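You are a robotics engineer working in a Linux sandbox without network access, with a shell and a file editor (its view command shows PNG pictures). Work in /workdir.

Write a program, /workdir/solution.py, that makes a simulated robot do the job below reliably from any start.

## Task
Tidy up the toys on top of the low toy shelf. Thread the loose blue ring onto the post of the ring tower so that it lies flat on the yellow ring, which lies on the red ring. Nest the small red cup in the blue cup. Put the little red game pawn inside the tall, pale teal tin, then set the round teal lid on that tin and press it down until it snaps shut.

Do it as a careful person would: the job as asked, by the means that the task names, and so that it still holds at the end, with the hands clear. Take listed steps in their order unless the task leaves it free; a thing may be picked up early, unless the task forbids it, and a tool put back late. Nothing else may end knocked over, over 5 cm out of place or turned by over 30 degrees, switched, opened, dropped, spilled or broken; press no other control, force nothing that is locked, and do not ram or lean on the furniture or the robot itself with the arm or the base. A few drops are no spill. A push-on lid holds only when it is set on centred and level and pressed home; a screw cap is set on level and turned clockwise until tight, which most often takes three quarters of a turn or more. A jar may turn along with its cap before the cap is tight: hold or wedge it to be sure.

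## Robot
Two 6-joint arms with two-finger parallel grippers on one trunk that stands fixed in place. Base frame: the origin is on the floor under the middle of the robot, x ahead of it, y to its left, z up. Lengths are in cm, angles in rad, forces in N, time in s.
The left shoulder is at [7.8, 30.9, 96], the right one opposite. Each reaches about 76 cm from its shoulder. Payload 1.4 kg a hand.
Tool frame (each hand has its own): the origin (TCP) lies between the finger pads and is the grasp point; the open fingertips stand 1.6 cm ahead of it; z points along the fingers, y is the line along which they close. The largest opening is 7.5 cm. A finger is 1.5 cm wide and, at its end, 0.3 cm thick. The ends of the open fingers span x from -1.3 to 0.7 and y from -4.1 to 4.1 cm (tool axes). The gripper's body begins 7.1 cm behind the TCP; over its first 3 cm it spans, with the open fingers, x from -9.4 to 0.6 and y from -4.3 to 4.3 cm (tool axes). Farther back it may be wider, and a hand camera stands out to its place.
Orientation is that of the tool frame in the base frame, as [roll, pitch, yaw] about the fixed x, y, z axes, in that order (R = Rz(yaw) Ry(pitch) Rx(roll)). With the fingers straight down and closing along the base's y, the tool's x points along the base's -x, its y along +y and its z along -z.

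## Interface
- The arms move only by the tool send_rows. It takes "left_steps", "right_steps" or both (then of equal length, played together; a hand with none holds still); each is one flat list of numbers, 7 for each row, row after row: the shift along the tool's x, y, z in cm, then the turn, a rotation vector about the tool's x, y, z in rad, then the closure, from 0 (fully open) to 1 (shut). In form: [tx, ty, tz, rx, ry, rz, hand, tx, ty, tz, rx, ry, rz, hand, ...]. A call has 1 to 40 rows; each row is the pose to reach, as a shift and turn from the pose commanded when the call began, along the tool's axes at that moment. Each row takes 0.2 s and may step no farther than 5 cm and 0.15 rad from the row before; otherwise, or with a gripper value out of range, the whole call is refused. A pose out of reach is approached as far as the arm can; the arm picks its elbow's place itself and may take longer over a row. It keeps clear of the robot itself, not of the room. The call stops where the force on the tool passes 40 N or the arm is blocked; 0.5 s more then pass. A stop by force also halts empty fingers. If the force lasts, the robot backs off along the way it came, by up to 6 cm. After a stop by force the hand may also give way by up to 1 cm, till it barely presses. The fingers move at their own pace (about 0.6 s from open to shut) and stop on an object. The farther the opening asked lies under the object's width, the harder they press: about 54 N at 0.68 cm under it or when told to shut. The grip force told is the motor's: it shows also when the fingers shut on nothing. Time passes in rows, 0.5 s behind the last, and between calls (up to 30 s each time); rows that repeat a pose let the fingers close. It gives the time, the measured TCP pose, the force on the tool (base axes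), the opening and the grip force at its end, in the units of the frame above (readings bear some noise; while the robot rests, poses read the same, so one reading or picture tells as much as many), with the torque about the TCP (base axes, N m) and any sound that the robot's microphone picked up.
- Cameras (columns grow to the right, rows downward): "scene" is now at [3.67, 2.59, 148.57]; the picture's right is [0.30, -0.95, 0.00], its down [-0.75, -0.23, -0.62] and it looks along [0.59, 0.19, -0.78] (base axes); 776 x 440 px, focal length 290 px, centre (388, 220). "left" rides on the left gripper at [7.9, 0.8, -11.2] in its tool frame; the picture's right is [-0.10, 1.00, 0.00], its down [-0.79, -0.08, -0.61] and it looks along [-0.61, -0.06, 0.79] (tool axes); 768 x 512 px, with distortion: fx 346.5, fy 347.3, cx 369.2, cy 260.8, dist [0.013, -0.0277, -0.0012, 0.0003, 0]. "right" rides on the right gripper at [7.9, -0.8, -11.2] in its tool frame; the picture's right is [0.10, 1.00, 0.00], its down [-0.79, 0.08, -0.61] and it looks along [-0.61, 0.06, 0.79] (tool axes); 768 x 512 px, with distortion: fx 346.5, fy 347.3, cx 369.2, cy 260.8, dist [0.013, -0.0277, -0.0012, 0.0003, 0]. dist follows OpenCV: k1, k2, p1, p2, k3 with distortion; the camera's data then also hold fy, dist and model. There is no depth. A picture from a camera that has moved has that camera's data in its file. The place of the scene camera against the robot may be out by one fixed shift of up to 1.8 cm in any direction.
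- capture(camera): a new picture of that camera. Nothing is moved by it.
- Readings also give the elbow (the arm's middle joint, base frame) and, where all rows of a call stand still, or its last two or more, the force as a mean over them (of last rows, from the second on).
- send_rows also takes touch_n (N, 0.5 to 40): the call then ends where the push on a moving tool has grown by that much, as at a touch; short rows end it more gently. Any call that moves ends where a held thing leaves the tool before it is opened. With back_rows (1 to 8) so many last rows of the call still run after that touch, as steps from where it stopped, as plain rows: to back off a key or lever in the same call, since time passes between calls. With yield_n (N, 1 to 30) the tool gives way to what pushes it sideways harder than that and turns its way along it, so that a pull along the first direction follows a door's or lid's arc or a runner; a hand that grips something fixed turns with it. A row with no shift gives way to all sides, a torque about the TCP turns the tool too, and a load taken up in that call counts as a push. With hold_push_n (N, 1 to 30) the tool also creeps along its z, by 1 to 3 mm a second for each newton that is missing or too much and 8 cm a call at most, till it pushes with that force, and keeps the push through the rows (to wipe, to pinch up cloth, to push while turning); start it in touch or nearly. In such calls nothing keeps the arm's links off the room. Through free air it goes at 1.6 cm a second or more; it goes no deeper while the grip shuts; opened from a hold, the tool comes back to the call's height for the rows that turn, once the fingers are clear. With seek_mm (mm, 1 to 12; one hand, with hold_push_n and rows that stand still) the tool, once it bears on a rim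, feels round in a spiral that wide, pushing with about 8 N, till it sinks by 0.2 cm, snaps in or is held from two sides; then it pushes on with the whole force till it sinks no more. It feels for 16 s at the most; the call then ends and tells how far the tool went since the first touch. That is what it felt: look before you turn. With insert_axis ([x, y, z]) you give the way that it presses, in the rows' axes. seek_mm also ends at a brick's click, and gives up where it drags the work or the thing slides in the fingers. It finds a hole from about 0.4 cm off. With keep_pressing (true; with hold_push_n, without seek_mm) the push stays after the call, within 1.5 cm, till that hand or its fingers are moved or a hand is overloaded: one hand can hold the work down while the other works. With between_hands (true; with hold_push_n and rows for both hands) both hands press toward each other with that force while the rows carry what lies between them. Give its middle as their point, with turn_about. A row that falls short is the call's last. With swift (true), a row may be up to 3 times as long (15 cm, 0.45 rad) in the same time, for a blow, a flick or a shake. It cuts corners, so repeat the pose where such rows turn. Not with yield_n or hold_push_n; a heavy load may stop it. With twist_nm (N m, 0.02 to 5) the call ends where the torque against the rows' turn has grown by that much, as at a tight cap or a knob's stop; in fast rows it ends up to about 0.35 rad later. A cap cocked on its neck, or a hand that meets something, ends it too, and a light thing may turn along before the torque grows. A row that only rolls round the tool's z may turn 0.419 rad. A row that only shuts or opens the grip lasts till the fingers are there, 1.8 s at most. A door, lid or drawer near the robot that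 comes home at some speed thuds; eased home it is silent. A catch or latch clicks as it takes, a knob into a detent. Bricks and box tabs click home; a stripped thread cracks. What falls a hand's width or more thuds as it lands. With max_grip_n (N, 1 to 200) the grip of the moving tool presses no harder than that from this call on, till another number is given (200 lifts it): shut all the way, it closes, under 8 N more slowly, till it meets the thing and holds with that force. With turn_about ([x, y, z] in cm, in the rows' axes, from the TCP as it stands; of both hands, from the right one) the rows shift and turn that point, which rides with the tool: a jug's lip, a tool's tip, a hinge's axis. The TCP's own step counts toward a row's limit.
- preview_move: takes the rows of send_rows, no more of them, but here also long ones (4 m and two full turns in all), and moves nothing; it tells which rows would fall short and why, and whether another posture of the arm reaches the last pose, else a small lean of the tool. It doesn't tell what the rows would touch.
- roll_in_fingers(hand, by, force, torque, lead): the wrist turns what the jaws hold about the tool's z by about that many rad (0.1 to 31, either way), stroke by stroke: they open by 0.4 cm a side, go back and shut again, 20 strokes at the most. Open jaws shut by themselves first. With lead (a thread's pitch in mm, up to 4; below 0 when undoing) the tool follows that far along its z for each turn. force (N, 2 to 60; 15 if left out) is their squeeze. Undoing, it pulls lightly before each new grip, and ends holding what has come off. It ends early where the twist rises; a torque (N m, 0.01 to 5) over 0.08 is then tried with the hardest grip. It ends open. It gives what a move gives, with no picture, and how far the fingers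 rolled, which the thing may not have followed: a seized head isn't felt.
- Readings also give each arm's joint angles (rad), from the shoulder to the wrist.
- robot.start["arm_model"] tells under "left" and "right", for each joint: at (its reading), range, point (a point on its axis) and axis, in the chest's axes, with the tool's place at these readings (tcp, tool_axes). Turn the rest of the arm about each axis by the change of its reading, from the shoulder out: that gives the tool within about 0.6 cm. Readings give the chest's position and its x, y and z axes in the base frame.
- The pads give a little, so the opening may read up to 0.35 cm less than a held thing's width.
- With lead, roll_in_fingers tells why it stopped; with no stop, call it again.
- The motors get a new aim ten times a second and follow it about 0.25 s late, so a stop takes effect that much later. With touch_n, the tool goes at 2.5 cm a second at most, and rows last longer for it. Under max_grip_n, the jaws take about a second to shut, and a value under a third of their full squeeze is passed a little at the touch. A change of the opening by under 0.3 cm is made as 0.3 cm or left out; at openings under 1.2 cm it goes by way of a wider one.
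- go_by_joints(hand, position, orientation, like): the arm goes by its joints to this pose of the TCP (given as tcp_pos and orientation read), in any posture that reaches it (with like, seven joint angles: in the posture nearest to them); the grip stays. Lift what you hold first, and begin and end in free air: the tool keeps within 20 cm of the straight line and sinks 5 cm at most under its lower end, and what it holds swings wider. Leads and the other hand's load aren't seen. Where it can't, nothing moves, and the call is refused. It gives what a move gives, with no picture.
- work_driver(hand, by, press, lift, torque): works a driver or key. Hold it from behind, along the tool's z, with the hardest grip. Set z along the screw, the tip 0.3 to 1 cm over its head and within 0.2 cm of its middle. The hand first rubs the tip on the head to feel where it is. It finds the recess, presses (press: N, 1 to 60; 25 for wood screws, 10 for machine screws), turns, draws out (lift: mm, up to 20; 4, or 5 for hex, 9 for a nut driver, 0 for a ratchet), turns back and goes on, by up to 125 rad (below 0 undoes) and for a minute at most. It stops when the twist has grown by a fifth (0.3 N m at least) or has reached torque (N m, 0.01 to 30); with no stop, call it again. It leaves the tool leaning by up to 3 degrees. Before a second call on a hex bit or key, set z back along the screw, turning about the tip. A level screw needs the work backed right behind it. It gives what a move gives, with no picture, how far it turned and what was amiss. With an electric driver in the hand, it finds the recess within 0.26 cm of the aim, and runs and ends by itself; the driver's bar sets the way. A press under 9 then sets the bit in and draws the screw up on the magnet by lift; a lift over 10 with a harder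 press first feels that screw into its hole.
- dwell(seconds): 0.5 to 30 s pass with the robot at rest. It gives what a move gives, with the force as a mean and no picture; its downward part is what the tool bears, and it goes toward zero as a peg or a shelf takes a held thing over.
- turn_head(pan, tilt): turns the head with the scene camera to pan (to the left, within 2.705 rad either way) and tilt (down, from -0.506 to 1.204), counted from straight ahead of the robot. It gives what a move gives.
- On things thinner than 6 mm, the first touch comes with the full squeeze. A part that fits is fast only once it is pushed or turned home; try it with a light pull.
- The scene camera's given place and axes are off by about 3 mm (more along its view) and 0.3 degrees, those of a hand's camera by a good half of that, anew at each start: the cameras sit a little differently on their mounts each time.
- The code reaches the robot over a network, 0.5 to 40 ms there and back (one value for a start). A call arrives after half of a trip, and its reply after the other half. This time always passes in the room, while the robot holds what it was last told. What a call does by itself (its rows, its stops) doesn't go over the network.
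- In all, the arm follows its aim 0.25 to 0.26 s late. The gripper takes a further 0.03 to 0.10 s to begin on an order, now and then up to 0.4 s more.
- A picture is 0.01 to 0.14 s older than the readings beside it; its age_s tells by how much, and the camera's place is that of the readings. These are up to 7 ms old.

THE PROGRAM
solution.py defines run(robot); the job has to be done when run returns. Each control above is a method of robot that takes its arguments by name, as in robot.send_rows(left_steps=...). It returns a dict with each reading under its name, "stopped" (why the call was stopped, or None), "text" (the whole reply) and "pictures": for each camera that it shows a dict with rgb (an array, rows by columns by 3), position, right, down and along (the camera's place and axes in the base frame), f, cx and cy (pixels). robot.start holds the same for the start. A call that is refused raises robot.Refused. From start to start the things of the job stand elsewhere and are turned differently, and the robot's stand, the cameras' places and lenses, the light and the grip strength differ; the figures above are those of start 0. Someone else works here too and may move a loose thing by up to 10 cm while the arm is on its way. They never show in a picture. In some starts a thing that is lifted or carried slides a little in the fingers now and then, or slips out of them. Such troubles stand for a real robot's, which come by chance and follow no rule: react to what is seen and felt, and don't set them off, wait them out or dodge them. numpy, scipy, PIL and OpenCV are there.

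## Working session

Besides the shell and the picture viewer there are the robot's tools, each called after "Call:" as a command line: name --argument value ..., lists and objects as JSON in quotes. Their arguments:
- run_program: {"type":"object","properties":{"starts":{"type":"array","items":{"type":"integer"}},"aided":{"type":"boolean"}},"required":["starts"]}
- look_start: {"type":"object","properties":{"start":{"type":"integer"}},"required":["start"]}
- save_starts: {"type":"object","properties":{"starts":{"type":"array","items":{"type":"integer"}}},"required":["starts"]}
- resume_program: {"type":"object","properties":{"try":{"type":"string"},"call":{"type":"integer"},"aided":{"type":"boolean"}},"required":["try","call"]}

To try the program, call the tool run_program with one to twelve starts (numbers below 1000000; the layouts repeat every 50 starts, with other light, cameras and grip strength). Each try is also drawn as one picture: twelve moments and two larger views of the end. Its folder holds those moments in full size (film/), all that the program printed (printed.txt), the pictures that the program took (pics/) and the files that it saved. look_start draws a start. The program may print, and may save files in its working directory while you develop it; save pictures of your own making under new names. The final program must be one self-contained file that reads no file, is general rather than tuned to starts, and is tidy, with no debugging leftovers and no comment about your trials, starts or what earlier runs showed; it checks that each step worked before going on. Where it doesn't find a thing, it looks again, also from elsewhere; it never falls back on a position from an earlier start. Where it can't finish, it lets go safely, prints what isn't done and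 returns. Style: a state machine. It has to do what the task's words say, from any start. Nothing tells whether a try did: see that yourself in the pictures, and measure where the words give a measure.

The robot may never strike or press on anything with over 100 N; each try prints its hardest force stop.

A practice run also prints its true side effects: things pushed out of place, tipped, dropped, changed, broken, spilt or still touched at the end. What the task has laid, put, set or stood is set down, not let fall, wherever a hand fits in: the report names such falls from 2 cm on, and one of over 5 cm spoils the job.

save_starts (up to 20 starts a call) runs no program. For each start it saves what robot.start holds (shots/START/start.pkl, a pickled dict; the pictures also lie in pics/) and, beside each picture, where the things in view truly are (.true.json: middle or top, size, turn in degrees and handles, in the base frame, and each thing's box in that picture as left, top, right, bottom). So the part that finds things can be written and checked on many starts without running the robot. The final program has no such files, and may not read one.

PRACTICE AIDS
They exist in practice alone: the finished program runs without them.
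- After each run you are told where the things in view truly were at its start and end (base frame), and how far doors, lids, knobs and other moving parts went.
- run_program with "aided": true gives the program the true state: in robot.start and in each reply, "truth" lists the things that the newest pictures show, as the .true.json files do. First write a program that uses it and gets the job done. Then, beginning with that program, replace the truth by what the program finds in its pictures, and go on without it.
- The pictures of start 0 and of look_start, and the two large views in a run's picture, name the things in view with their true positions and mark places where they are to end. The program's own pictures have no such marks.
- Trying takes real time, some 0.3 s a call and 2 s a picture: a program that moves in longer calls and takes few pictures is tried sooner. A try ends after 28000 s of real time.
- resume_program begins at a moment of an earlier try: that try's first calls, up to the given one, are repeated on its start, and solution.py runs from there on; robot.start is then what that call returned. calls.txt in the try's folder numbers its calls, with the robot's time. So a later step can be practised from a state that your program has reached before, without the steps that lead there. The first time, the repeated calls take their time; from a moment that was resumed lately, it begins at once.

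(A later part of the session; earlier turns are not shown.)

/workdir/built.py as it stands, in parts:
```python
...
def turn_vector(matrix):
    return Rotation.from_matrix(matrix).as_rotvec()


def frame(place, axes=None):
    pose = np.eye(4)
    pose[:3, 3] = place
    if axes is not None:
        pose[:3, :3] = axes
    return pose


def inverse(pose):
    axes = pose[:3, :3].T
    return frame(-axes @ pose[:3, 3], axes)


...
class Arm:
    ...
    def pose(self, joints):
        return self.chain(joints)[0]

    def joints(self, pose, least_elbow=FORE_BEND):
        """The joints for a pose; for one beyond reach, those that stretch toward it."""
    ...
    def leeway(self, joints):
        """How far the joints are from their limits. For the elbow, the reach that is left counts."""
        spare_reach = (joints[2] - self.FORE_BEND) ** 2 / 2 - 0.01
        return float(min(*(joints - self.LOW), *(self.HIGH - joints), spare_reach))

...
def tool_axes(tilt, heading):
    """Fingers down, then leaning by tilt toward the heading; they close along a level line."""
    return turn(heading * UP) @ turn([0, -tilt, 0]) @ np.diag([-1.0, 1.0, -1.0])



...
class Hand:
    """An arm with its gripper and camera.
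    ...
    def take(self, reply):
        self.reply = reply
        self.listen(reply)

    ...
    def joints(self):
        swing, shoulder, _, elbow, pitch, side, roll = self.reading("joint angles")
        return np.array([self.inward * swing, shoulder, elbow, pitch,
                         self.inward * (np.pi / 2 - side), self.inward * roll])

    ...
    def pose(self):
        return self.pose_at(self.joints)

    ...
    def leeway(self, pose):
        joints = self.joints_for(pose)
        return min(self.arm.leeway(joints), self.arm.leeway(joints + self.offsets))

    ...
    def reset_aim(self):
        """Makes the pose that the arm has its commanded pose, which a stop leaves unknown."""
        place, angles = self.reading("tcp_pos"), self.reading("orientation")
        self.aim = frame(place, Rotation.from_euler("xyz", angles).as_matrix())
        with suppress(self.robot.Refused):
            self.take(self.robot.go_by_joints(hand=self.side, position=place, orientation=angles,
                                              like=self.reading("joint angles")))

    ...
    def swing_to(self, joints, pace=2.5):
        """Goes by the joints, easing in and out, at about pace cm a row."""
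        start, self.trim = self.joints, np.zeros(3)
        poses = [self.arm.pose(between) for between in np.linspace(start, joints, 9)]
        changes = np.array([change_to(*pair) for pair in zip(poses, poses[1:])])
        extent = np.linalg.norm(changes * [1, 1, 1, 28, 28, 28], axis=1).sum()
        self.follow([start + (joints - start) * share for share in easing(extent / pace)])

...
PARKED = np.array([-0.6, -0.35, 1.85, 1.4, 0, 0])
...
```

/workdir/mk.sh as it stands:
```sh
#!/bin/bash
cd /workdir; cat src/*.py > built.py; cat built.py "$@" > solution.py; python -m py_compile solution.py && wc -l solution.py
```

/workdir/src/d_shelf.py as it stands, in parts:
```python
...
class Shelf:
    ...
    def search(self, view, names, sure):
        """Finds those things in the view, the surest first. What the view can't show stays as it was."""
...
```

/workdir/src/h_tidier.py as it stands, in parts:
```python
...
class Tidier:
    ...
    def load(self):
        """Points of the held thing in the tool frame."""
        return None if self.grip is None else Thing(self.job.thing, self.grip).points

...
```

Call:
run_program --starts '[2,12,21,37,30,17,5,25,38,19]' --aided true

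```text
start 2: the program ran to its end; ended at 99 s after 50 calls; force stops 0; side effects: none; picture: runs/038_start2/film.png
truly, at the start (base frame, cm): tower ring middle [42.4, 4.7, 70.9], turned -94.0 degrees; tower ring middle [57.7, 22.0, 74.3], turned 180.0 degrees; stacking cup middle [61.8, 4.5, 72.0], turned -172.0 degrees; stacking cup top [46.2, -5.9, 70.5], turned 160.0 degrees; game pawn middle [41.0, -18.0, 72.1], turned -143.0 degrees; tea caddy middle [59.0, -5.8, 76.4], turned 172.0 degrees; leafy plant middle [50.3, 54.8, 85.2], turned 180.0 degrees; stacking cup middle [46.2, -5.9, 72.1], turned 160.0 degrees
truly, at the end (base frame, cm): tower ring middle [42.4, 4.7, 70.9], turned -94.0 degrees; tower ring middle [57.7, 22.0, 74.3], turned 180.0 degrees; stacking cup middle [46.2, -6.1, 73.3], turned -168.0 degrees; stacking cup top [46.2, -6.0, 70.5], turned 149.0 degrees; game pawn middle [41.0, -18.0, 72.1], turned -143.0 degrees; tea caddy middle [59.0, -5.8, 76.4], turned 172.0 degrees; leafy plant middle [50.3, 54.8, 85.2], turned 180.0 degrees
CARRY: the left arm was stopped: stopped in row 6 (left hand): the held thing left the tool; the commanded pose is now the measured one
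NOT done: thread the blue ring onto the post
Done: nest the red cup in the blue cup
NOT done: put the pawn in the tin
NOT done: press the lid onto the tin

start 12: the program ran to its end; ended at 194 s after 121 calls; force stops 0; side effects: none; picture: runs/038_start12/film.png
truly, at the start (base frame, cm): tower ring middle [43.4, 16.6, 70.9], turned 16.0 degrees; tower ring middle [56.2, 27.0, 74.3], turned -180.0 degrees; stacking cup middle [65.3, 13.9, 72.0], turned 162.0 degrees; stacking cup top [44.9, 5.3, 70.5], turned 130.0 degrees; game pawn middle [44.4, -11.3, 72.1], turned -132.0 degrees; tea caddy middle [63.4, 1.5, 76.4], turned 99.0 degrees; leafy plant middle [50.3, 59.8, 85.2], turned 180.0 degrees; stacking cup middle [44.9, 5.3, 72.1], turned 130.0 degrees
truly, at the end (base frame, cm): tower ring middle [43.4, 16.6, 70.9], turned 16.0 degrees; tower ring middle [56.2, 27.0, 74.3], turned -180.0 degrees; stacking cup middle [44.7, 5.8, 72.9], turned -125.0 degrees; stacking cup top [44.7, 5.8, 70.5], turned 134.0 degrees; game pawn middle [44.4, -11.3, 72.1], turned -132.0 degrees; tea caddy middle [63.4, 1.5, 76.4], turned 99.0 degrees; leafy plant middle [50.3, 59.8, 85.2], turned 180.0 degrees
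LOWER: the fingers do not hold the red cup (opening 6.29 cm)
LOWER: the fingers do not hold the red cup (opening 6.34 cm)
LOWER: the fingers do not hold the red cup (opening 6.3 cm)
NOT done: thread the blue ring onto the post
Done: nest the red cup in the blue cup
NOT done: put the pawn in the tin
NOT done: press the lid onto the tin

start 21: the program ran to its end; ended at 153 s after 86 calls; force stops 0; side effects: none; picture: runs/038_start21/film.png
truly, at the start (base frame, cm): tower ring middle [37.4, 12.0, 70.9], turned 86.0 degrees; tower ring middle [51.2, 22.0, 74.3], turned 180.0 degrees; stacking cup middle [53.1, 6.8, 72.0], turned 8.0 degrees; stacking cup top [43.9, -10.7, 70.5], turned 29.0 degrees; game pawn middle [43.5, -18.3, 72.1], turned 112.0 degrees; tea caddy middle [57.1, -6.0, 76.4], turned 13.0 degrees; stacking cup middle [43.9, -10.7, 72.1], turned 29.0 degrees; tea caddy lid middle [54.2, -22.0, 71.7], turned 180.0 degrees; tower ring middle [51.2, 22.0, 72.5], turned 180.0 degrees; ring tower middle [51.2, 22.0, 76.0], turned 180.0 degrees
truly, at the end (base frame, cm): tower ring middle [37.4, 12.0, 70.9], turned 86.0 degrees; tower ring middle [51.2, 22.0, 74.3], turned 180.0 degrees; stacking cup middle [43.7, -10.6, 73.2], turned -17.0 degrees; stacking cup top [43.8, -10.6, 70.5], turned 29.0 degrees; game pawn middle [43.5, -18.3, 72.1], turned 112.0 degrees; tea caddy middle [57.1, -6.0, 76.4], turned 13.0 degrees; leafy plant middle [45.3, 54.8, 85.2], turned 180.0 degrees
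LOWER: the fingers do not hold the red cup (opening 6.29 cm)
LOWER: the fingers do not hold the red cup (opening 6.31 cm)
NOT done: thread the blue ring onto the post
Done: nest the red cup in the blue cup
NOT done: put the pawn in the tin
NOT done: press the lid onto the tin

start 37: the program ran to its end; ended at 108 s after 59 calls; force stops 0; side effects: none; picture: runs/038_start37/film.png
truly, at the start (base frame, cm): tower ring middle [42.6, 18.5, 70.9], turned -47.0 degrees; tower ring middle [55.9, 27.0, 74.3], turned 180.0 degrees; stacking cup middle [63.3, 9.4, 72.0], turned 103.0 degrees; stacking cup top [50.6, 9.1, 70.5], turned -78.0 degrees; game pawn middle [42.8, -20.0, 72.1], turned -108.0 degrees; tea caddy middle [64.0, -3.1, 76.4], turned -81.0 degrees; stacking cup middle [50.6, 9.1, 72.1], turned -78.0 degrees; tower ring middle [55.9, 27.0, 72.5], turned 180.0 degrees; ring tower middle [55.9, 27.0, 76.0], turned 180.0 degrees
truly, at the end (base frame, cm): tower ring middle [42.6, 18.5, 70.9], turned -47.0 degrees; tower ring middle [55.9, 27.0, 74.3], turned 180.0 degrees; stacking cup middle [50.6, 9.1, 73.2], turned 104.0 degrees; stacking cup top [50.6, 9.1, 70.5], turned -79.0 degrees; game pawn middle [42.8, -20.0, 72.1], turned -108.0 degrees; tea caddy middle [64.0, -3.1, 76.4], turned -81.0 degrees; leafy plant middle [50.3, 59.8, 85.2], turned 180.0 degrees
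LOWER: the fingers do not hold the red cup (opening 6.29 cm)
NOT done: thread the blue ring onto the post
Done: nest the red cup in the blue cup
NOT done: put the pawn in the tin
NOT done: press the lid onto the tin

start 30: the program ran to its end; ended at 542 s after 299 calls; force stops 0; side effects: none; picture: runs/038_start30/film.png
truly, at the start (base frame, cm): tower ring middle [36.6, 12.9, 70.9], turned -100.0 degrees; tower ring middle [46.2, 27.0, 74.3], turned -180.0 degrees; stacking cup middle [54.7, 7.8, 72.0], turned -31.0 degrees; stacking cup top [36.1, 1.1, 70.5], turned 24.0 degrees; game pawn middle [39.8, -14.6, 72.1], turned -155.0 degrees; tea caddy middle [53.3, -4.0, 76.4], turned 113.0 degrees; stacking cup middle [36.1, 1.1, 72.1], turned 24.0 degrees; tower ring middle [46.2, 27.0, 72.5], turned -180.0 degrees; ring tower middle [46.2, 27.0, 76.0], turned -180.0 degrees; tea caddy lid middle [49.2, -17.0, 71.7], turned -180.0 degrees
truly, at the end (base frame, cm): tower ring middle [36.6, 12.9, 70.9], turned -100.0 degrees; tower ring middle [46.2, 27.0, 74.3], turned -180.0 degrees; stacking cup middle [35.7, 1.0, 75.1], turned -47.0 degrees; stacking cup top [35.9, 0.9, 70.5], turned 23.0 degrees; game pawn middle [39.8, -14.6, 72.1], turned -155.0 degrees; tea caddy middle [53.3, -4.0, 76.4], turned 113.0 degrees; leafy plant middle [45.3, 59.8, 85.2], turned 180.0 degrees
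LOWER: the fingers do not hold the red cup (opening 6.29 cm)
LOWER: the fingers do not hold the red cup (opening 6.25 cm)
LOWER: the fingers do not hold the red cup (opening 6.3 cm)
REACH: the hand does not come into line with the red cup
REACH: the hand does not come into line with the red cup
REACH: the hand does not come into line with the red cup
REACH: the hand does not come into line with the red cup
REACH: the hand does not come into line with the red cup
REACH: the hand does not come into line with the red cup
REACH: the hand does not come into line with the red cup
NOT done: thread the blue ring onto the post
NOT done: nest the red cup in the blue cup
NOT done: put the pawn in the tin
NOT done: press the lid onto the tin

start 17: the program ran to its end; ended at 258 s after 157 calls; force stops 0; side effects: none; picture: runs/038_start17/film.png
truly, at the start (base frame, cm): tower ring middle [42.6, 11.9, 70.9], turned 165.0 degrees; tower ring middle [56.1, 27.0, 74.3], turned 180.0 degrees; stacking cup middle [56.9, 13.5, 72.0], turned 13.0 degrees; stacking cup top [44.1, -1.3, 70.5], turned -16.0 degrees; game pawn middle [41.6, -15.4, 72.1], turned -39.0 degrees; tea caddy middle [62.7, -0.4, 76.4], turned 3.0 degrees; stacking cup middle [44.1, -1.3, 72.1], turned -16.0 degrees; leafy plant middle [50.3, 59.8, 85.2], turned 180.0 degrees
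truly, at the end (base frame, cm): tower ring middle [42.6, 11.9, 70.9], turned 165.0 degrees; tower ring middle [56.1, 27.0, 74.3], turned 180.0 degrees; stacking cup middle [43.8, -1.1, 72.9], turned -4.0 degrees; stacking cup top [43.8, -1.1, 70.5], turned -15.0 degrees; game pawn middle [41.6, -15.4, 72.1], turned -39.0 degrees; tea caddy middle [62.7, -0.4, 76.4], turned 3.0 degrees; leafy plant middle [50.3, 59.8, 85.2], turned 180.0 degrees
LOWER: the fingers do not hold the red cup (opening 6.32 cm)
LOWER: the fingers do not hold the red cup (opening 6.35 cm)
LOWER: the fingers do not hold the red cup (opening 6.32 cm)
NOT done: thread the blue ring onto the post
Done: nest the red cup in the blue cup
NOT done: put the pawn in the tin
NOT done: press the lid onto the tin

start 5: the program ran to its end; ended at 238 s after 150 calls; force stops 0; side effects: none; picture: runs/038_start5/film.png
truly, at the start (base frame, cm): tower ring middle [57.5, 9.1, 70.9], turned 16.0 degrees; tower ring middle [61.7, 22.0, 74.3], turned 180.0 degrees; stacking cup middle [67.5, 4.4, 72.0], turned 69.0 degrees; stacking cup top [45.4, 5.5, 70.5], turned -92.0 degrees; game pawn middle [47.1, -16.5, 72.1], turned 76.0 degrees; tea caddy middle [62.7, -7.8, 76.4], turned -140.0 degrees; leafy plant middle [55.3, 54.8, 85.2], turned 180.0 degrees; stacking cup middle [45.4, 5.5, 72.1], turned -92.0 degrees
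truly, at the end (base frame, cm): tower ring middle [57.5, 9.1, 70.9], turned 16.0 degrees; tower ring middle [61.7, 22.0, 74.3], turned 180.0 degrees; stacking cup middle [45.0, 5.7, 72.9], turned 103.0 degrees; game pawn middle [47.1, -16.5, 72.1], turned 76.0 degrees; tea caddy middle [62.7, -7.8, 76.4], turned -140.0 degrees
LOWER: the fingers do not hold the red cup (opening 6.31 cm)
LOWER: the fingers do not hold the red cup (opening 6.35 cm)
LOWER: the fingers do not hold the red cup (opening 6.27 cm)
NOT done: thread the blue ring onto the post
Done: nest the red cup in the blue cup
NOT done: put the pawn in the tin
NOT done: press the lid onto the tin

start 25: the program ran to its end; ended at 249 s after 156 calls; force stops 0; side effects: none; picture: runs/038_start25/film.png
truly, at the start (base frame, cm): tower ring middle [49.7, 12.7, 70.9], turned -155.0 degrees; tower ring middle [58.0, 24.0, 74.3], turned 180.0 degrees; stacking cup middle [59.2, 12.4, 72.0], turned -76.0 degrees; stacking cup top [50.9, 3.6, 70.5], turned -171.0 degrees; game pawn middle [51.8, -5.1, 72.1], turned -129.0 degrees; tea caddy middle [66.0, -3.7, 76.4], turned 23.0 degrees; stacking cup middle [50.9, 3.6, 72.1], turned -171.0 degrees; tower ring middle [58.0, 24.0, 72.5], turned 180.0 degrees; ring tower middle [58.0, 24.0, 76.0], turned 180.0 degrees
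truly, at the end (base frame, cm): tower ring middle [49.7, 12.7, 70.9], turned -155.0 degrees; tower ring middle [58.0, 24.0, 74.3], turned 180.0 degrees; stacking cup middle [50.4, 3.8, 72.9], turned 22.0 degrees; stacking cup top [50.4, 3.8, 70.5], turned -169.0 degrees; game pawn middle [51.8, -5.1, 72.1], turned -129.0 degrees; tea caddy middle [66.0, -3.7, 76.4], turned 23.0 degrees
LOWER: the fingers do not hold the red cup (opening 6.27 cm)
LOWER: the fingers do not hold the red cup (opening 6.29 cm)
LOWER: the fingers do not hold the red cup (opening 6.3 cm)
NOT done: thread the blue ring onto the post
Done: nest the red cup in the blue cup
NOT done: put the pawn in the tin
NOT done: press the lid onto the tin

start 38: the program ran to its end; ended at 257 s after 158 calls; force stops 0; side effects: none; picture: runs/038_start38/film.png
truly, at the start (base frame, cm): tower ring middle [41.4, 9.2, 70.9], turned -146.0 degrees; tower ring middle [53.0, 19.3, 74.3], turned 180.0 degrees; stacking cup middle [53.8, 6.0, 72.0], turned 159.0 degrees; stacking cup top [45.2, -4.8, 70.5], turned 157.0 degrees; game pawn middle [43.9, -17.0, 72.1], turned 127.0 degrees; tea caddy middle [57.6, -8.9, 76.4], turned 95.0 degrees; stacking cup middle [45.2, -4.8, 72.1], turned 157.0 degrees; tower ring middle [53.0, 19.3, 72.5], turned 180.0 degrees; ring tower middle [53.0, 19.3, 76.0], turned 180.0 degrees; tea caddy lid middle [56.0, -24.7, 71.7], turned 180.0 degrees
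truly, at the end (base frame, cm): tower ring middle [41.4, 9.2, 70.9], turned -146.0 degrees; tower ring middle [53.0, 19.3, 74.3], turned 180.0 degrees; stacking cup middle [45.0, -4.7, 72.9], turned 102.0 degrees; stacking cup top [45.0, -4.7, 70.5], turned 158.0 degrees; game pawn middle [43.9, -17.0, 72.1], turned 127.0 degrees; tea caddy middle [57.6, -8.9, 76.4], turned 95.0 degrees; leafy plant middle [50.3, 54.8, 85.2], turned 180.0 degrees
LOWER: the fingers do not hold the red cup (opening 6.28 cm)
LOWER: the fingers do not hold the red cup (opening 6.34 cm)
LOWER: the fingers do not hold the red cup (opening 6.27 cm)
NOT done: thread the blue ring onto the post
Done: nest the red cup in the blue cup
NOT done: put the pawn in the tin
NOT done: press the lid onto the tin

start 19: the program ran to its end; ended at 233 s after 137 calls; force stops 0; side effects: stacking cup n1 was dropped, not set down; picture: runs/038_start19/film.png
truly, at the start (base frame, cm): tower ring middle [49.6, 18.1, 70.9], turned -81.0 degrees; tower ring middle [62.4, 27.0, 74.3], turned 180.0 degrees; stacking cup middle [66.3, 6.9, 72.0], turned 16.0 degrees; stacking cup top [51.6, 8.5, 70.5], turned 8.0 degrees; game pawn middle [44.8, -13.3, 72.1], turned 29.0 degrees; tea caddy middle [68.4, -3.0, 76.4], turned 180.0 degrees; leafy plant middle [55.3, 59.8, 85.2], turned 180.0 degrees; stacking cup middle [51.6, 8.5, 72.1], turned 8.0 degrees
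truly, at the end (base frame, cm): tower ring middle [49.6, 18.1, 70.9], turned -81.0 degrees; tower ring middle [62.4, 27.0, 74.3], turned 180.0 degrees; stacking cup middle [51.1, 9.4, 72.9], turned 30.0 degrees; stacking cup top [51.1, 9.4, 70.5], turned -4.0 degrees; game pawn middle [44.8, -13.3, 72.1], turned 29.0 degrees; tea caddy middle [68.4, -3.0, 76.4], turned 180.0 degrees
LOWER: the fingers do not hold the red cup (opening 6.32 cm)
REACH: the hand does not come into line with the red cup
CARRY: the left arm was stopped: stopped in row 8 (left hand): the held thing left the tool; the commanded pose is now the measured one
LOWER: the fingers do not hold the red cup (opening 6.35 cm)
NOT done: thread the blue ring onto the post
Done: nest the red cup in the blue cup
NOT done: put the pawn in the tin
NOT done: press the lid onto the tin
```

```bash
cd /workdir; python summ.py 038_start30 038_start19 | cut -c1-900; awk '$1>190 && $1<262' runs/038_start30/log.txt | grep -v "swing" | cut -c1-170 | head -60
```

```text
038_start30 done 0 looks 93 [red l50] !69.7 DROPPED r 0.7 z 0.9 [ 0.2 -0.1  1.7 33. ] ~88.7INSPE [red l22] !118.4 DROPPED r 0.9 z 2.2 [ 0.2  0.1  1.9 35. ] ~137.4INSPE [red r16] !178.9 DROPPED r 1.3 z 0.6 [-0.2  0.1  1.8 28. ] ~198.3INSPE [red l58] <225.3 REACH -> the hand does not come into line with the red cup> ~236.1INSPE [red l58] <279.1 REACH -> the hand does not come into line with the red cup> ~285.7INSPE [red l52] <329.7 REACH -> the hand does not come into line with the red cup> ~338.4INSPE [red l58] <380.6 REACH -> the hand does not come into line with the red cup> ~389.4INSPE [red l52] <432.6 REACH -> the hand does not come into line with the red cup> ~440.1INSPE [red l52] <482.9 REACH -> the hand does not come into line with the red cup>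 ~491.0INSPE [red l52] <534.4 REACH -> the hand does not come into line with the red cup> 
      END ring at [36.6 12.9 70.   0. ] | red cup at [35.7  1.  71.8 28. ] | pawn 17.2 z0.0 t0 | lid unseen 
038_start19 done 1 looks 37 [red l50] !65.3 DROPPED r 1.0 z 0.9 [ 0.1  0.1  1.7 38. ] ~83.4INSPE [red l-8] <118.6 REACH -> the hand does not come into line with the red cup> ~138.8INSPE [red l4] !159.2  stopped in row 8 (left hand): the held thing left the tool; the comm <159.9 CARRY -> the left arm was stopped: stopped in row 8 (left hand): the held thing left the t> ~176.4INSPE [red l58] !208.4 DROPPED r 1.3 z 2.6 [0.  0.  0.9 0. ] ~225.7INSPE 
      END ring at [49.6 18.1 70.   0. ] | red cup at [51.1  9.4 70.9  0. ] | pawn 25.7 z0.0 t0 | lid unseen 
 191.8   head plant[50.3, 61.5] tin[53.8, -3.0] tower[46.8, 28.2] ring[37.1, 13.9] pawn[40.5, -13.7] lid[50.0, -16.0] blue cup[36.4, 1.7] red cup[37.3, 1.9]T29L3.2
 191.8 SURVEY -> State.CHOOSE
 191.8 CHOOSE -> State.INSPECT
 198.3   look 33 right d [-0.05  0.25 -0.02] [-0.1 -0.1 -0.1] tin:144/157 tower:24/27 ring:56/57 lid:56/58 blue cup:37/42 red cup:48/53
 198.3        rel [ 0.56 -0.29  3.55] lean [-25.2   7. ] T27 L grip [ 0.22 -0.68 16.54] true [-0.2  0.1  1.8 28. ]
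 198.3 INSPECT -> State.PLAN
 205.3 PLAN -> State.REACH
 205.3   plan red cup left tilt 58 head 344 merit 4.2
 206.4     fingers (7.5,) 7.45 0.1
 212.0   look 34 left d [-0.13 -0.01  0.09] [ 0.2  0.1 -0. ] tin:86/131 tower:19/23 pawn:43/47 lid:57/63 red cup:49/50
 212.0        rel [ 0.46 -0.16  3.38] lean [-25.8   8.5] T28 L grip [ 8.74 -1.49 12.29] true [-0.2  0.1  1.8 28. ]
 212.9   look 35 left d [0.   0.06 0.04] [0.  0.1 0.1] tin:77/131 tower:24/28 pawn:43/46 lid:57/63 red cup:50/51
 212.9        rel [ 0.44 -0.15  3.42] lean [-26.2   8.5] T29 L grip [ 8.6  -1.56 12.35] true [-0.2  0.1  1.8 28. ]
 216.1     slide miss [0.61 1.1  4.01] [1.4 0.8 1.2] F [-1.1, -0.5, 2.4] w 7.45
 216.1   look 36 left d [ 0.02 -0.06  0.11] [ 0.1  0.3 -0.1] tin:57/75 tower:19/21 pawn:43/47 lid:58/66 blue cup:18/22 red cup:59/64
 216.1        rel [ 0.48 -0.19  3.39] lean [-24.7   9.4] T27 L grip [ 6.56 -1.42  8.65] true [-0.2  0.1  1.8 28. ]
 218.6     slide miss [0.33 0.66 3.62] [1.4 1.  1.1] F [-0.2, 0.3, 1.9] w 7.45
 218.6   look 37 left d [0.09 0.11 0.01] [-0.   0.2  0.1] tin:56/75 tower:18/20 pawn:44/48 lid:58/65 blue cup:24/28 red cup:61/65
 218.6        rel [ 0.54 -0.19  3.38] lean [-24.6   9.6] T27 L grip [ 6.09 -0.93  8.53] true [-0.2  0.1  1.8 28. ]
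 220.8     slide miss [0.15 0.56 3.52] [1.1 1.  1.2] F [0.1, 0.7, 1.8] w 7.45
 220.8   look 38 left d [ 0.04  0.05 -0.01] [ 0.   0.  -0.1] tin:49/73 tower:15/18 pawn:45/49 lid:56/63 blue cup:25/29 red cup:63/65
 220.8        rel [ 0.39 -0.14  3.39] lean [-23.7   9.2] T26 L grip [ 5.93 -0.6   8.56] true [-0.2  0.1  1.8 28. ]
 223.1     slide miss [0.14 0.61 3.69] [1.3 1.2 0.8] F [0.3, 0.5, 2.8] w 7.45
 223.1   look 39 left d [-0.01  0.03 -0.02] [-0.   0.   0.1] tin:54/74 tower:16/19 pawn:44/48 lid:58/63 blue cup:25/29 red cup:62/65
 223.1        rel [ 0.39 -0.13  3.39] lean [-23.6   9. ] T26 L grip [ 6.03 -0.65  8.73] true [-0.2  0.1  1.8 28. ]
 225.3     slide miss [0.3  0.56 3.79] [1.3 1.1 1.2] F [0.8, -0.1, 2.3] w 7.45
 225.3   look 40 left d [-0.07 -0.05  0.05] [ 0. -0. -0.] tin:55/74 tower:15/17 pawn:45/48 lid:56/63 blue cup:22/24 red cup:62/66
 225.3        rel [ 0.37 -0.11  3.43] lean [-24.    8.7] T26 L grip [ 6.25 -0.57  8.69] true [-0.2  0.1  1.8 28. ]
 225.3 REACH -> the hand does not come into line with the red cup
 228.5     slide miss [0.45 0.29 3.88] [0.6 0.5 1.1] F [-0.8, 3.5, 0.7] w 7.45
 228.5 RECOVER -> State.SURVEY
 235.0   head plant[50.3, 61.5] tin[54.9, -3.3] tower[46.4, 28.1] ring[37.1, 13.8] pawn[40.5, -13.8] lid[49.8, -16.1] blue cup[36.4, 1.8] red cup[37.3, 1.9]T29L3.2
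 235.0 SURVEY -> State.CHOOSE
 235.0 CHOOSE -> State.INSPECT
 236.1   look 41 left d [ 0.15 -0.14  0.16] [-0.3 -0.3  0.1] tower:96/110 ring:27/28
 236.1        rel [0.97 0.17 3.12] lean [-27.7   1.4] T29 L grip [ 16.67 -41.76  31.09] true [-0.2  0.1  1.8 28. ]
 236.1 INSPECT -> State.PLAN
 236.1 PLAN -> State.REACH
 236.1   plan red cup left tilt 58 head 357 merit 2.9
 237.8     fingers (7.5,) 7.45 0.1
 238.6   look 42 left d [-0.05  0.02  0.07] [ 0. -0. -0.] tower:92/110 ring:27/28
 238.6        rel [0.97 0.17 3.12] lean [-27.7   1.4] T29 L grip [ 16.81 -42.    31.3 ] true [-0.2  0.1  1.8 28. ]
 239.5   look 43 left d [ 0.03 -0.06  0.03] [ 0.  0. -0.] tower:96/110 ring:25/26
 239.5        rel [0.97 0.17 3.12] lean [-27.7   1.4] T29 L grip [ 16.94 -42.18  31.25] true [-0.2  0.1  1.8 28. ]
 248.4     slide miss [-5.19 17.75 11.84] [-2.5 19.7 14.8] F [0.8, 0.0, 1.5] w 7.45
 248.4   look 44 left d [-0.09  0.05 -0.29] [-0.3 -0.6  0. ] tin:115/157 tower:117/128 ring:68/70 lid:26/29 blue cup:23/26 red cup:48/51
 248.4        rel [ 0.67 -0.11  3.36] lean [-24.6   7.1] T27 L grip [  7.25 -19.25  17.06] true [-0.2  0.1  1.8 28. ]
 256.1     slide miss [-4.71 17.38 11.16] [-2.6 20.1 14.7] F [1.1, -1.1, 1.5] w 7.45
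 256.1   look 45 left d [ 0.03  0.02 -0.07] [ 0.1 -0.1  0.1] tin:113/157 tower:117/129 ring:64/65 lid:36/41 blue cup:13/15 red cup:46/47
 256.1        rel [ 0.46 -0.04  3.37] lean [-24.    7.9] T26 L grip [  8.32 -17.4   18.11] true [-0.2  0.1  1.8 28. ]
```

```bash
cd /workdir; awk '$1>205 && $1<250' runs/038_start30/log.txt | grep  "swing\|slide" | cut -c1-170; python - <<'EOF'
import pickle,numpy as np
np.set_printoptions(precision=2,suppress=True,linewidth=200)
C=pickle.load(open('/workdir/runs/038_start30/calls.pkl','rb'))
for n,k,rep,aim in C:
    if n=='send_rows' and 205<rep.get('t',0)<240:
        print(rep['t'],n,len(list(k.values())[0])//7,'aim',aim[2][:3,3],aim[3],'got',rep.get('left_tcp_pos'),rep.get('left_joint angles')); print('     ',rep['text'][:330].replace('\n',' / '))
EOF
```

```text
 205.3     swing right [ 21.53 -40.39 104.17] miss [-0.16 -0.02  0.01] w 6.0
 212.0     swing left [32.14  4.12 87.45] miss [0.79 0.94 0.01] w 7.45
 212.9     swing left [31.93  4.12 87.48] miss [0.7  0.95 3.95] w 7.45
 216.1     slide miss [0.61 1.1  4.01] [1.4 0.8 1.2] F [-1.1, -0.5, 2.4] w 7.45
 218.6     slide miss [0.33 0.66 3.62] [1.4 1.  1.1] F [-0.2, 0.3, 1.9] w 7.45
 220.8     slide miss [0.15 0.56 3.52] [1.1 1.  1.2] F [0.1, 0.7, 1.8] w 7.45
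 223.1     slide miss [0.14 0.61 3.69] [1.3 1.2 0.8] F [0.3, 0.5, 2.8] w 7.45
 225.3     slide miss [0.3  0.56 3.79] [1.3 1.1 1.2] F [0.8, -0.1, 2.3] w 7.45
 228.5     slide miss [0.45 0.29 3.88] [0.6 0.5 1.1] F [-0.8, 3.5, 0.7] w 7.45
 234.0     swing left [ 23.65  41.25 108.39] miss [2.18 0.49 4.25] w 7.45
 236.1     swing left [ 23.63  41.29 108.61] miss [-9.74 39.13 18.57] w 7.45
 238.6     swing left [ 23.62  41.36 108.9 ] miss [-7.61 39.14 21.53] w 7.45
 239.5     swing left [ 23.54  41.53 109.07] miss [-7.66 39.3  26.05] w 7.45
 248.4     slide miss [-5.19 17.75 11.84] [-2.5 19.7 14.8] F [0.8, 0.0, 1.5] w 7.45
205.3 send_rows 28 aim [ 20.83 -40.27 104.03] [-0.6  -0.36  1.86  1.41 -0.    0.  ] got [20.92, 40.27, 104.07] [-0.604, -0.351, 0.0, 1.854, 1.41, 1.567, -0.007]
      t: 205.3 / left_tcp_pos: [20.92, 40.27, 104.07] / left_orientation: [-3.14, 0.229, -2.544] / left_ft_force: [0.5, 0.5, 0.7] / left_wrist_torque: [0.02, -0.01, 0.02] / left_gripper_width: 6.25 / left_grasp_force: 0.0 / left_joint angles: [-0.604, -0.351, 0.0, 1.854, 1.41, 1.567, -0.007] / left_elbow: [0.21, 26.01, 120.77] / right_tcp_pos: [21.06, 
206.4 send_rows 2 aim [ 20.87  40.23 104.03] [ 0.6  -0.36  1.86  1.41 -0.    0.  ] got [20.91, 40.28, 104.07] [-0.606, -0.353, 0.0, 1.854, 1.41, 1.567, -0.007]
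      t: 206.4 / left_tcp_pos: [20.91, 40.28, 104.07] / left_orientation: [-3.14, 0.229, -2.544] / left_ft_force: [1.3, -0.6, 0.2] / left_mean force: [1.26, -0.01, 0.97] / left_wrist_torque: [0.0, -0.05, 0.0] / left_gripper_width: 7.45 / left_grasp_force: 0.1 / left_joint angles: [-0.606, -0.353, 0.0, 1.854, 1.41, 1.567, -0.007] / left_elbow: [0.21, 26
212.0 send_rows 28 aim [30.06  1.84 88.02] [-1.1   0.06  2.51 -0.29  0.67 -0.56] got [31.09, 2.66, 88.47] [1.054, 0.042, 0.0, 2.482, -0.227, 2.225, 0.553]
      t: 212.0 / left_tcp_pos: [31.09, 2.66, 88.47] / left_orientation: [-3.049, 1.014, 2.995] / left_ft_force: [1.0, -1.0, -0.7] / left_wrist_torque: [0.0, -0.02, 0.01] / left_gripper_width: 7.45 / left_grasp_force: 0.1 / left_joint angles: [1.054, 0.042, 0.0, 2.482, -0.227, 2.225, 0.553] / left_elbow: [7.49, 27.3, 122.4] / left hand out of reach, app
212.9 send_rows 4 aim [30.04  1.88 84.07] [-1.1   0.21  2.57 -0.49  0.67 -0.56] got [31.0, 2.68, 88.4] [1.056, 0.042, 0.0, 2.484, -0.227, 2.225, 0.553]
      t: 212.9 / left_tcp_pos: [31.0, 2.68, 88.4] / left_orientation: [-3.053, 1.012, 2.99] / left_ft_force: [0.9, -1.2, 2.6] / left_wrist_torque: [0.08, 0.01, 0.0] / left_gripper_width: 7.45 / left_grasp_force: 0.0 / left_joint angles: [1.056, 0.042, 0.0, 2.484, -0.227, 2.225, 0.553] / left_elbow: [7.49, 27.3, 122.4] / left hand out of reach, approach
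216.1 send_rows 13 aim [32.02  1.67 80.11] [-1.03  0.42  2.57 -0.75  0.6  -0.51] got [32.82, 2.5, 84.52] [0.997, 0.215, 0.0, 2.529, -0.496, 2.168, 0.503]
      t: 216.1 / left_tcp_pos: [32.82, 2.5, 84.52] / left_orientation: [-3.014, 1.021, 3.011] / left_ft_force: [-1.1, -0.5, 2.4] / left_wrist_torque: [0.1, 0.03, 0.05] / left_gripper_width: 7.45 / left_grasp_force: 0.1 / left_joint angles: [0.997, 0.215, 0.0, 2.529, -0.496, 2.168, 0.503] / left_elbow: [10.11, 23.61, 121.79] / right_tcp_pos: [21.02, -40
218.6 send_rows 9 aim [31.51  1.22 79.56] [-1.04  0.45  2.58 -0.8   0.6  -0.53] got [32.45, 2.12, 84.05] [1.007, 0.232, 0.0, 2.543, -0.536, 2.159, 0.515]
      t: 218.6 / left_tcp_pos: [32.45, 2.12, 84.05] / left_orientation: [-2.974, 1.021, 3.035] / left_ft_force: [-0.2, 0.3, 1.9] / left_wrist_torque: [0.06, 0.02, 0.01] / left_gripper_width: 7.45 / left_grasp_force: 0.1 / left_joint angles: [1.007, 0.232, 0.0, 2.543, -0.536, 2.159, 0.515] / left_elbow: [10.3, 23.2, 121.71] / right_tcp_pos: [21.01, -40.
220.8 send_rows 8 aim [31.17  1.05 79.56] [-1.06  0.45  2.58 -0.81  0.61 -0.53] got [32.1, 1.95, 83.93] [1.018, 0.236, 0.0, 2.55, -0.55, 2.164, 0.524]
      t: 220.8 / left_tcp_pos: [32.1, 1.95, 83.93] / left_orientation: [-2.96, 1.022, 3.044] / left_ft_force: [0.1, 0.7, 1.8] / left_wrist_torque: [0.05, 0.02, -0.05] / left_gripper_width: 7.45 / left_grasp_force: 0.2 / left_joint angles: [1.018, 0.236, 0.0, 2.55, -0.55, 2.164, 0.524] / left_elbow: [10.31, 23.01, 121.7] / right_tcp_pos: [21.01, -40.44,
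223.1 send_rows 8 aim [31.14  1.02 79.6 ] [-1.06  0.45  2.58 -0.8   0.62 -0.54] got [32.11, 1.99, 84.13] [1.018, 0.225, 0.0, 2.546, -0.531, 2.162, 0.522]
      t: 223.1 / left_tcp_pos: [32.11, 1.99, 84.13] / left_orientation: [-2.969, 1.019, 3.035] / left_ft_force: [0.3, 0.5, 2.8] / left_wrist_torque: [0.06, 0.09, -0.07] / left_gripper_width: 7.45 / left_grasp_force: 0.0 / left_joint angles: [1.018, 0.225, 0.0, 2.546, -0.531, 2.162, 0.522] / left_elbow: [10.21, 23.31, 121.7] / right_tcp_pos: [21.02, -40
225.3 send_rows 8 aim [31.14  0.98 79.63] [-1.06  0.45  2.57 -0.79  0.62 -0.54] got [32.2, 1.85, 84.3] [1.019, 0.227, 0.0, 2.536, -0.522, 2.171, 0.524]
      t: 225.3 / left_tcp_pos: [32.2, 1.85, 84.3] / left_orientation: [-2.974, 1.024, 3.035] / left_ft_force: [0.8, -0.1, 2.3] / left_wrist_torque: [0.07, 0.05, -0.06] / left_gripper_width: 7.45 / left_grasp_force: 0.1 / left_joint angles: [1.019, 0.227, 0.0, 2.536, -0.522, 2.171, 0.524] / left_elbow: [10.2, 23.19, 121.7] / right_tcp_pos: [21.02, -40.4
228.5 send_rows 5 aim [31.71  1.11 83.67] [-1.05  0.26  2.53 -0.54  0.62 -0.55] got [32.67, 2.13, 88.14] [1.005, 0.089, 0.0, 2.464, -0.297, 2.173, 0.529]
      t: 228.5 / left_tcp_pos: [32.67, 2.13, 88.14] / left_orientation: [-2.99, 1.014, 3.042] / left_ft_force: [-0.8, 3.5, 0.7] / left_wrist_torque: [-0.01, -0.01, -0.06] / left_gripper_width: 7.45 / left_grasp_force: 0.1 / left_joint angles: [1.005, 0.089, 0.0, 2.464, -0.297, 2.173, 0.529] / left_elbow: [8.29, 26.28, 122.3] / right_tcp_pos: [21.01, -4
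234.0 send_rows 29 aim [ 21.06  40.36 104.39] [ 0.6  -0.36  1.84  1.41 -0.    0.  ] got [23.42, 40.81, 108.48] [-0.517, -0.237, 0.0, 1.592, 1.522, 1.632, 0.054]
      t: 234.0 / left_tcp_pos: [23.42, 40.81, 108.48] / left_orientation: [3.096, 0.269, -2.569] / left_ft_force: [0.8, -0.3, -2.1] / left_wrist_torque: [0.09, 0.0, 0.04] / left_gripper_width: 7.45 / left_grasp_force: 0.0 / left_joint angles: [-0.517, -0.237, 0.0, 1.592, 1.522, 1.632, 0.054] / left_elbow: [2.3, 27.9, 121.7] / left hand out of reach, ap
236.1 send_rows 25 aim [32.89  0.04 89.99] [-0.82  0.46  1.56  0.92  0.15 -0.81] got [23.45, 40.8, 108.66] [-0.517, -0.237, 0.0, 1.583, 1.525, 1.632, 0.054]
      t: 236.1 / left_tcp_pos: [23.45, 40.8, 108.66] / left_orientation: [3.096, 0.274, -2.569] / left_ft_force: [-0.3, -0.2, -2.5] / left_wrist_torque: [0.05, -0.03, -0.01] / left_gripper_width: 7.45 / left_grasp_force: 0.0 / left_joint angles: [-0.517, -0.237, 0.0, 1.583, 1.525, 1.632, 0.054] / left_elbow: [2.3, 27.9, 121.7] / left hand out of reach,
237.8 send_rows 2 aim [32.89  0.04 89.99] [-0.82  0.46  1.56  0.92  0.15 -0.81] got [23.46, 40.8, 108.67] [-0.517, -0.237, 0.0, 1.583, 1.525, 1.632, 0.054]
      t: 237.8 / left_tcp_pos: [23.46, 40.8, 108.67] / left_orientation: [3.096, 0.274, -2.569] / left_ft_force: [-0.4, -0.3, -2.0] / left_mean force: [-0.49, -0.28, -2.62] / left_wrist_torque: [0.07, -0.04, 0.0] / left_gripper_width: 7.45 / left_grasp_force: 0.1 / left_joint angles: [-0.517, -0.237, 0.0, 1.583, 1.525, 1.632, 0.054] / left_elbow: [2.3,
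238.6 send_rows 38 aim [29.89  0.76 87.45] [-1.17  0.18  2.34 -0.04  0.88 -0.86] got [23.27, 41.05, 108.81] [-0.532, -0.237, 0.0, 1.578, 1.529, 1.627, 0.042]
      t: 238.6 / left_tcp_pos: [23.27, 41.05, 108.81] / left_orientation: [3.096, 0.276, -2.568] / left_ft_force: [-0.7, -1.2, -2.6] / left_wrist_torque: [0.07, -0.01, 0.02] / left_gripper_width: 7.45 / left_grasp_force: 0.1 / left_joint angles: [-0.532, -0.237, 0.0, 1.578, 1.529, 1.627, 0.042] / left_elbow: [2.39, 27.89, 121.71] / left hand out of rea
239.5 send_rows 39 aim [29.87  0.8  83.08] [-1.17  0.32  2.4  -0.24  0.88 -0.86] got [23.25, 41.19, 108.86] [-0.538, -0.237, 0.0, 1.574, 1.529, 1.627, 0.035]
      t: 239.5 / left_tcp_pos: [23.25, 41.19, 108.86] / left_orientation: [3.094, 0.277, -2.568] / left_ft_force: [-0.1, 0.0, 0.5] / left_wrist_torque: [-0.02, 0.02, 0.0] / left_gripper_width: 7.45 / left_grasp_force: 0.1 / left_joint angles: [-0.538, -0.237, 0.0, 1.574, 1.529, 1.627, 0.035] / left_elbow: [2.4, 27.79, 121.68] / left hand out of reach, 
```

```bash
cd /workdir; python - <<'EOF'
import pickle,numpy as np,glob,re
from collections import Counter
C=pickle.load(open('/workdir/runs/038_start30/calls.pkl','rb'))
for n,k,rep,aim in C:
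    if n=='send_rows' and rep.get('t',0) in (212.0,212.9,234.0,236.1,238.6):
        print(rep['t'],[l for l in rep['text'].split('\n') if not re.match(r'(left|right)_|t:|chest|head',l)],[x for x in rep if not re.match(r'(left|right)_',x)], rep['stopped'])
K=Counter(); ex={}
for f in glob.glob('runs/0[23]*/calls.pkl'):
    for n,k,rep,aim in pickle.load(open(f,'rb')):
        for l in rep.get('text','').split('\n'):
            if not re.match(r'(left|right)_|t:|chest|head',l):
                key=re.sub(r'-?[\d.]+','#',l).replace('left','H').replace('right','H')[:230]; K[key]+=1; ex.setdefault(key,set()).add(f.split('/')[1])
for k,c in K.most_common(30): print(c,len(ex[k]),k,sorted(ex[k])[-4:])
EOF
```

```text
212.0 ["left hand out of reach, approached as far as the arm can: row 25 (row 25: the arm would meet the robot's body; short by 0.5 cm and 0.017 rad)", "left joints allow a turn about the tool's z of: [2.618, -1.396]"] ['stopped', 'text', 't', 'left hand out of reach, approached as far as the arm can', "left joints allow a turn about the tool's z of", 'chest position', 'chest axes', 'head pan, tilt'] None
212.9 ["left hand out of reach, approached as far as the arm can: row 1 (row 1: the arm would meet the robot's body; short by 1.4 cm and 0.035 rad)", "left joints allow a turn about the tool's z of: [2.618, -1.396]"] ['stopped', 'text', 't', 'left hand out of reach, approached as far as the arm can', "left joints allow a turn about the tool's z of", 'chest position', 'chest axes', 'head pan, tilt'] None
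234.0 ['left hand out of reach, approached as far as the arm can: row 25 (row 25: joint 4 at its end (1 is at the shoulder); short by 0.6 cm and 0.017 rad)', "left joints allow a turn about the tool's z of: [1.396, -1.571]"] ['stopped', 'text', 't', 'left hand out of reach, approached as far as the arm can', "left joints allow a turn about the tool's z of", 'chest position', 'chest axes', 'head pan, tilt'] None
236.1 ['left hand out of reach, approached as far as the arm can: row 1 (row 1: joint 4 at its end (1 is at the shoulder); short by 2.0 cm and 0.017 rad)', "left joints allow a turn about the tool's z of: [1.396, -1.745]"] ['stopped', 'text', 't', 'left hand out of reach, approached as far as the arm can', "left joints allow a turn about the tool's z of", 'chest position', 'chest axes', 'head pan, tilt'] None
238.6 ['left hand out of reach, approached as far as the arm can: row 1 (row 1: joint 4 at its end (1 is at the shoulder); short by 3.8 cm and 0.052 rad)', "left joints allow a turn about the tool's z of: [1.396, -1.745]"] ['stopped', 'text', 't', 'left hand out of reach, approached as far as the arm can', "left joints allow a turn about the tool's z of", 'chest position', 'chest axes', 'head pan, tilt'] None
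12457 154 H joints allow a turn about the tool's z of: [#, #] ['038_start30', '038_start37', '038_start38', '038_start5']
7912 154 taken ['038_start30', '038_start37', '038_start38', '038_start5']
286 22 stops so far: # ['034_start114', '034_start123', '034_start135', '034_start73']
82 82 heard: snap ['034_start86', '034_start87', '034_start88', '034_start89']
48 28 heard: thud ['027_start5', '030_start29', '030_start4', '038_start19']
41 1 H hand out of reach, approached as far as the arm can: row # (row #: joint # at its end (# is at the shoulder); short by # cm and # rad) ['038_start30']
31 22 stopped in row # (H hand): the arm was blocked; the commanded pose is now the measured one ['034_start114', '034_start123', '034_start135', '034_start73']
18 17 stopped in row # (H hand): the held thing H the tool; the commanded pose is now the measured one ['036_start14', '037_start17', '038_start19', '038_start2']
6 6 H hand out of reach, approached as far as the arm can: row # (row #: the arm can't take that pose from this posture; short by # cm and # rad) ['032_start64', '033_start77', '033_start83', '033_start84']
2 1 H hand out of reach, approached as far as the arm can: row # (row #: the arm would meet the robot's body; short by # cm and # rad) ['038_start30']
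1 1 heard: thud, thud ['024_start11']
```

```bash
cd /workdir; python - <<'EOF'
import pickle,numpy as np,glob,re
np.set_printoptions(precision=2,suppress=True,linewidth=220)
for f in sorted(glob.glob('runs/0[23]*/calls.pkl')):
    C=pickle.load(open(f,'rb'))
    for i,(n,k,rep,aim) in enumerate(C):
        t=rep.get('text','')
        if "can't take that pose" in t:
            s=aim[0]; print(f[5:-10],rep['t'],len(k[s+'_steps'])//7,'rows',re.search(r'row \d+ \(.*',t).group(0),'\n    aim',aim[2][:3,3],aim[3],'from',aim[4],'got',rep[s+'_tcp_pos'])
            nx=[c for c in C[i+1:] if c[0]=='send_rows' and c[3][0]==s][:3]
            print('    next misses',[ (np.array(c[2][s+'_tcp_pos'])-c[3][2][:3,3]).round(1).tolist() for c in nx])
            L=[l for l in open(f[:-9]+'log.txt') if float(l.split()[0])>=rep['t'] and '->' in l][:1]; print('   ',L)
n=0
for f in sorted(glob.glob('runs/03*/calls.pkl')):
    C=pickle.load(open(f,'rb'))
    for i,(nm,k,rep,aim) in enumerate(C):
        if 'blocked' in (rep.get('stopped') or ''):
            L=[l for l in open(f[:-9]+'log.txt') if float(l.split()[0])>=rep['t'] and '->' in l][:1]; print(f[5:-10],rep['t'],rep['stopped'][:20],len(k[aim[0]+'_steps'])//7,L)
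EOF
```

```text
024_start1 516.4 2 rows row 1 (row 1: the arm can't take that pose from this posture; short by 0.0 cm and 0.052 rad) 
    aim [62.51 -9.24 85.92] [ 0.39  0.87  1.24  0.25 -0.21  0.2 ] from [ 0.39  0.84  1.23  0.22 -0.22  0.2 ] got [63.39, -9.15, 87.92]
    next misses [[-0.5, -0.1, -1.3], [-0.3, -0.0, -0.9], [-1.0, -0.1, -2.6]]
    [' 519.8 RELEASE -> State.CHECK\n']
028_start14 160.3 2 rows row 1 (row 1: the arm can't take that pose from this posture; short by 0.0 cm and 0.052 rad) 
    aim [ 67.73 -14.5   84.69] [ 0.25  0.93  1.27 -0.01 -0.    0.01] from [ 0.25  0.91  1.26 -0.04 -0.    0.01] got [68.66, -14.33, 87.0]
    next misses [[-0.2, -0.1, -0.8], [-0.4, -0.1, -0.8], [-0.7, -0.5, -2.9]]
    [' 163.9 RELEASE -> State.CHECK\n']
032_start64 226.7 2 rows row 1 (row 1: the arm can't take that pose from this posture; short by 0.0 cm and 0.052 rad) 
    aim [ 67.44 -14.4   84.84] [ 0.25  0.96  1.16  0.14  0.01 -0.  ] from [ 0.24  0.94  1.14  0.13  0.01 -0.  ] got [68.35, -14.31, 87.0]
    next misses [[-0.3, -0.1, -1.0], [-0.1, 0.0, -0.8], [-0.7, -0.3, -2.6]]
    [' 230.4 RELEASE -> State.CHECK\n']
033_start77 214.0 2 rows row 1 (row 1: the arm can't take that pose from this posture; short by 0.0 cm and 0.052 rad) 
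    aim [57.37 -7.56 84.76] [ 0.5   0.77  1.43  0.23 -0.39  0.43] from [ 0.5   0.75  1.43  0.21 -0.41  0.43] got [58.24, -7.44, 86.49]
    next misses [[-0.5, -0.3, -1.0], [-0.1, -0.1, -0.7], [-1.0, -0.0, -2.1]]
    [' 217.6 RELEASE -> State.CHECK\n']
033_start83 214.6 2 rows row 1 (row 1: the arm can't take that pose from this posture; short by 0.0 cm and 0.052 rad) 
    aim [66.07 -8.75 84.68] [ 0.34  0.98  1.12  0.17  0.02 -0.01] from [ 0.34  0.96  1.11  0.14  0.02 -0.01] got [66.9, -8.56, 86.79]
    next misses [[-0.4, -0.4, -1.5], [-0.1, -0.1, -0.7], [-0.7, -0.4, -2.7]]
    [' 218.5 RELEASE -> State.CHECK\n']
033_start84 207.0 2 rows row 1 (row 1: the arm can't take that pose from this posture; short by 0.0 cm and 0.052 rad) 
    aim [63.02 -7.51 84.68] [ 0.42  0.89  1.3   0.1  -0.22  0.18] from [ 0.42  0.87  1.29  0.07 -0.23  0.18] got [63.97, -7.37, 86.9]
    next misses [[-0.4, -0.1, -1.3], [-0.2, -0.1, -0.8], [-1.0, -0.1, -2.7]]
    [' 210.7 RELEASE -> State.CHECK\n']
032_start56 225.9 stopped in row 6 (ri 6 [' 228.4 PRESS -> State.RELEASE\n']
032_start59 229.1 stopped in row 6 (ri 6 [' 231.6 PRESS -> State.RELEASE\n']
033_start73 334.9 stopped in row 6 (ri 6 [' 340.3 PRESS -> State.RELEASE\n']
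033_start73 337.9 stopped in row 6 (ri 6 [' 340.3 PRESS -> State.RELEASE\n']
033_start75 244.6 stopped in row 6 (ri 6 [' 250.0 PRESS -> State.RELEASE\n']
033_start75 247.5 stopped in row 6 (ri 6 [' 250.0 PRESS -> State.RELEASE\n']
033_start79 244.4 stopped in row 6 (ri 6 [' 246.8 PRESS -> State.RELEASE\n']
033_start85 217.5 stopped in row 6 (ri 6 [' 219.9 PRESS -> State.RELEASE\n']
034_start100 218.5 stopped in row 6 (ri 6 [' 221.0 PRESS -> State.RELEASE\n']
034_start114 246.3 stopped in row 6 (ri 6 [' 248.8 PRESS -> State.RELEASE\n']
034_start123 217.6 stopped in row 6 (ri 6 [' 220.0 PRESS -> State.RELEASE\n']
034_start135 215.9 stopped in row 6 (ri 6 [' 218.4 PRESS -> State.RELEASE\n']
034_start73 338.0 stopped in row 6 (ri 6 [' 340.5 PRESS -> State.RELEASE\n']
```

```bash
cd /workdir; cat > exp_body.py <<'EOF'

import pickle,re
def run(robot):
    out=[]
    for side in ('left','right'):
        hand=Hand(robot,side); hand.reset_aim()
        hand.swing_to(np.r_[hand.joints[0], PARKED[1:]]); hand.swing_to(PARKED*[hand.inward,1,1,1,1,1])
        out.append(('arm',side,hand.arm.base))
        if side=='left': continue
    hands={s:Hand(robot,s) for s in ('left','right')}
    for side,hand in hands.items():
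        hand.aim=hand.arm.pose(PARKED*[hand.inward,1,1,1,1,1]); rep=robot.dwell(seconds=0.5); hand.take(rep); hand.reset_aim()
        sg=-hand.inward
        for y in (25,15,5,-5):
            for tilt in (0.2,0.6,0.9,1.15):
                for head in (-0.7,0,0.5):
                    for z in (74,88):
                        xs=np.arange(44,19,-1.0); poses=[frame([x,sg*y,z],tool_axes(tilt,sg*head)) for x in xs]
                        J=[hand.arm.joints(p) for p in poses]
                        if hand.arm.leeway(J[0])<0: continue
                        pre=[hand.arm.pose(j) for j in np.linspace(hand.joints,J[0],9)[1:-1]]
                        rows=[]
                        for p in pre+poses:
                            l=inverse(hand.aim)@p; rows+=[*l[:3,3],*turn_vector(l[:3,:3]),0]
                        try: r=robot.preview_move(**{side+'_steps':list(map(float,rows))})
                        except robot.Refused as e: out.append(('refused',str(e))); continue
                        out.append((side,y,tilt,head,z,len(pre),poses,J,r['text']))
    pickle.dump(out,open('body.pkl','wb'))
    for o in out[2:8]: print(o[:5],o[-1][:400])
EOF
./mk.sh exp_body.py
```

```text
1789 solution.py
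```

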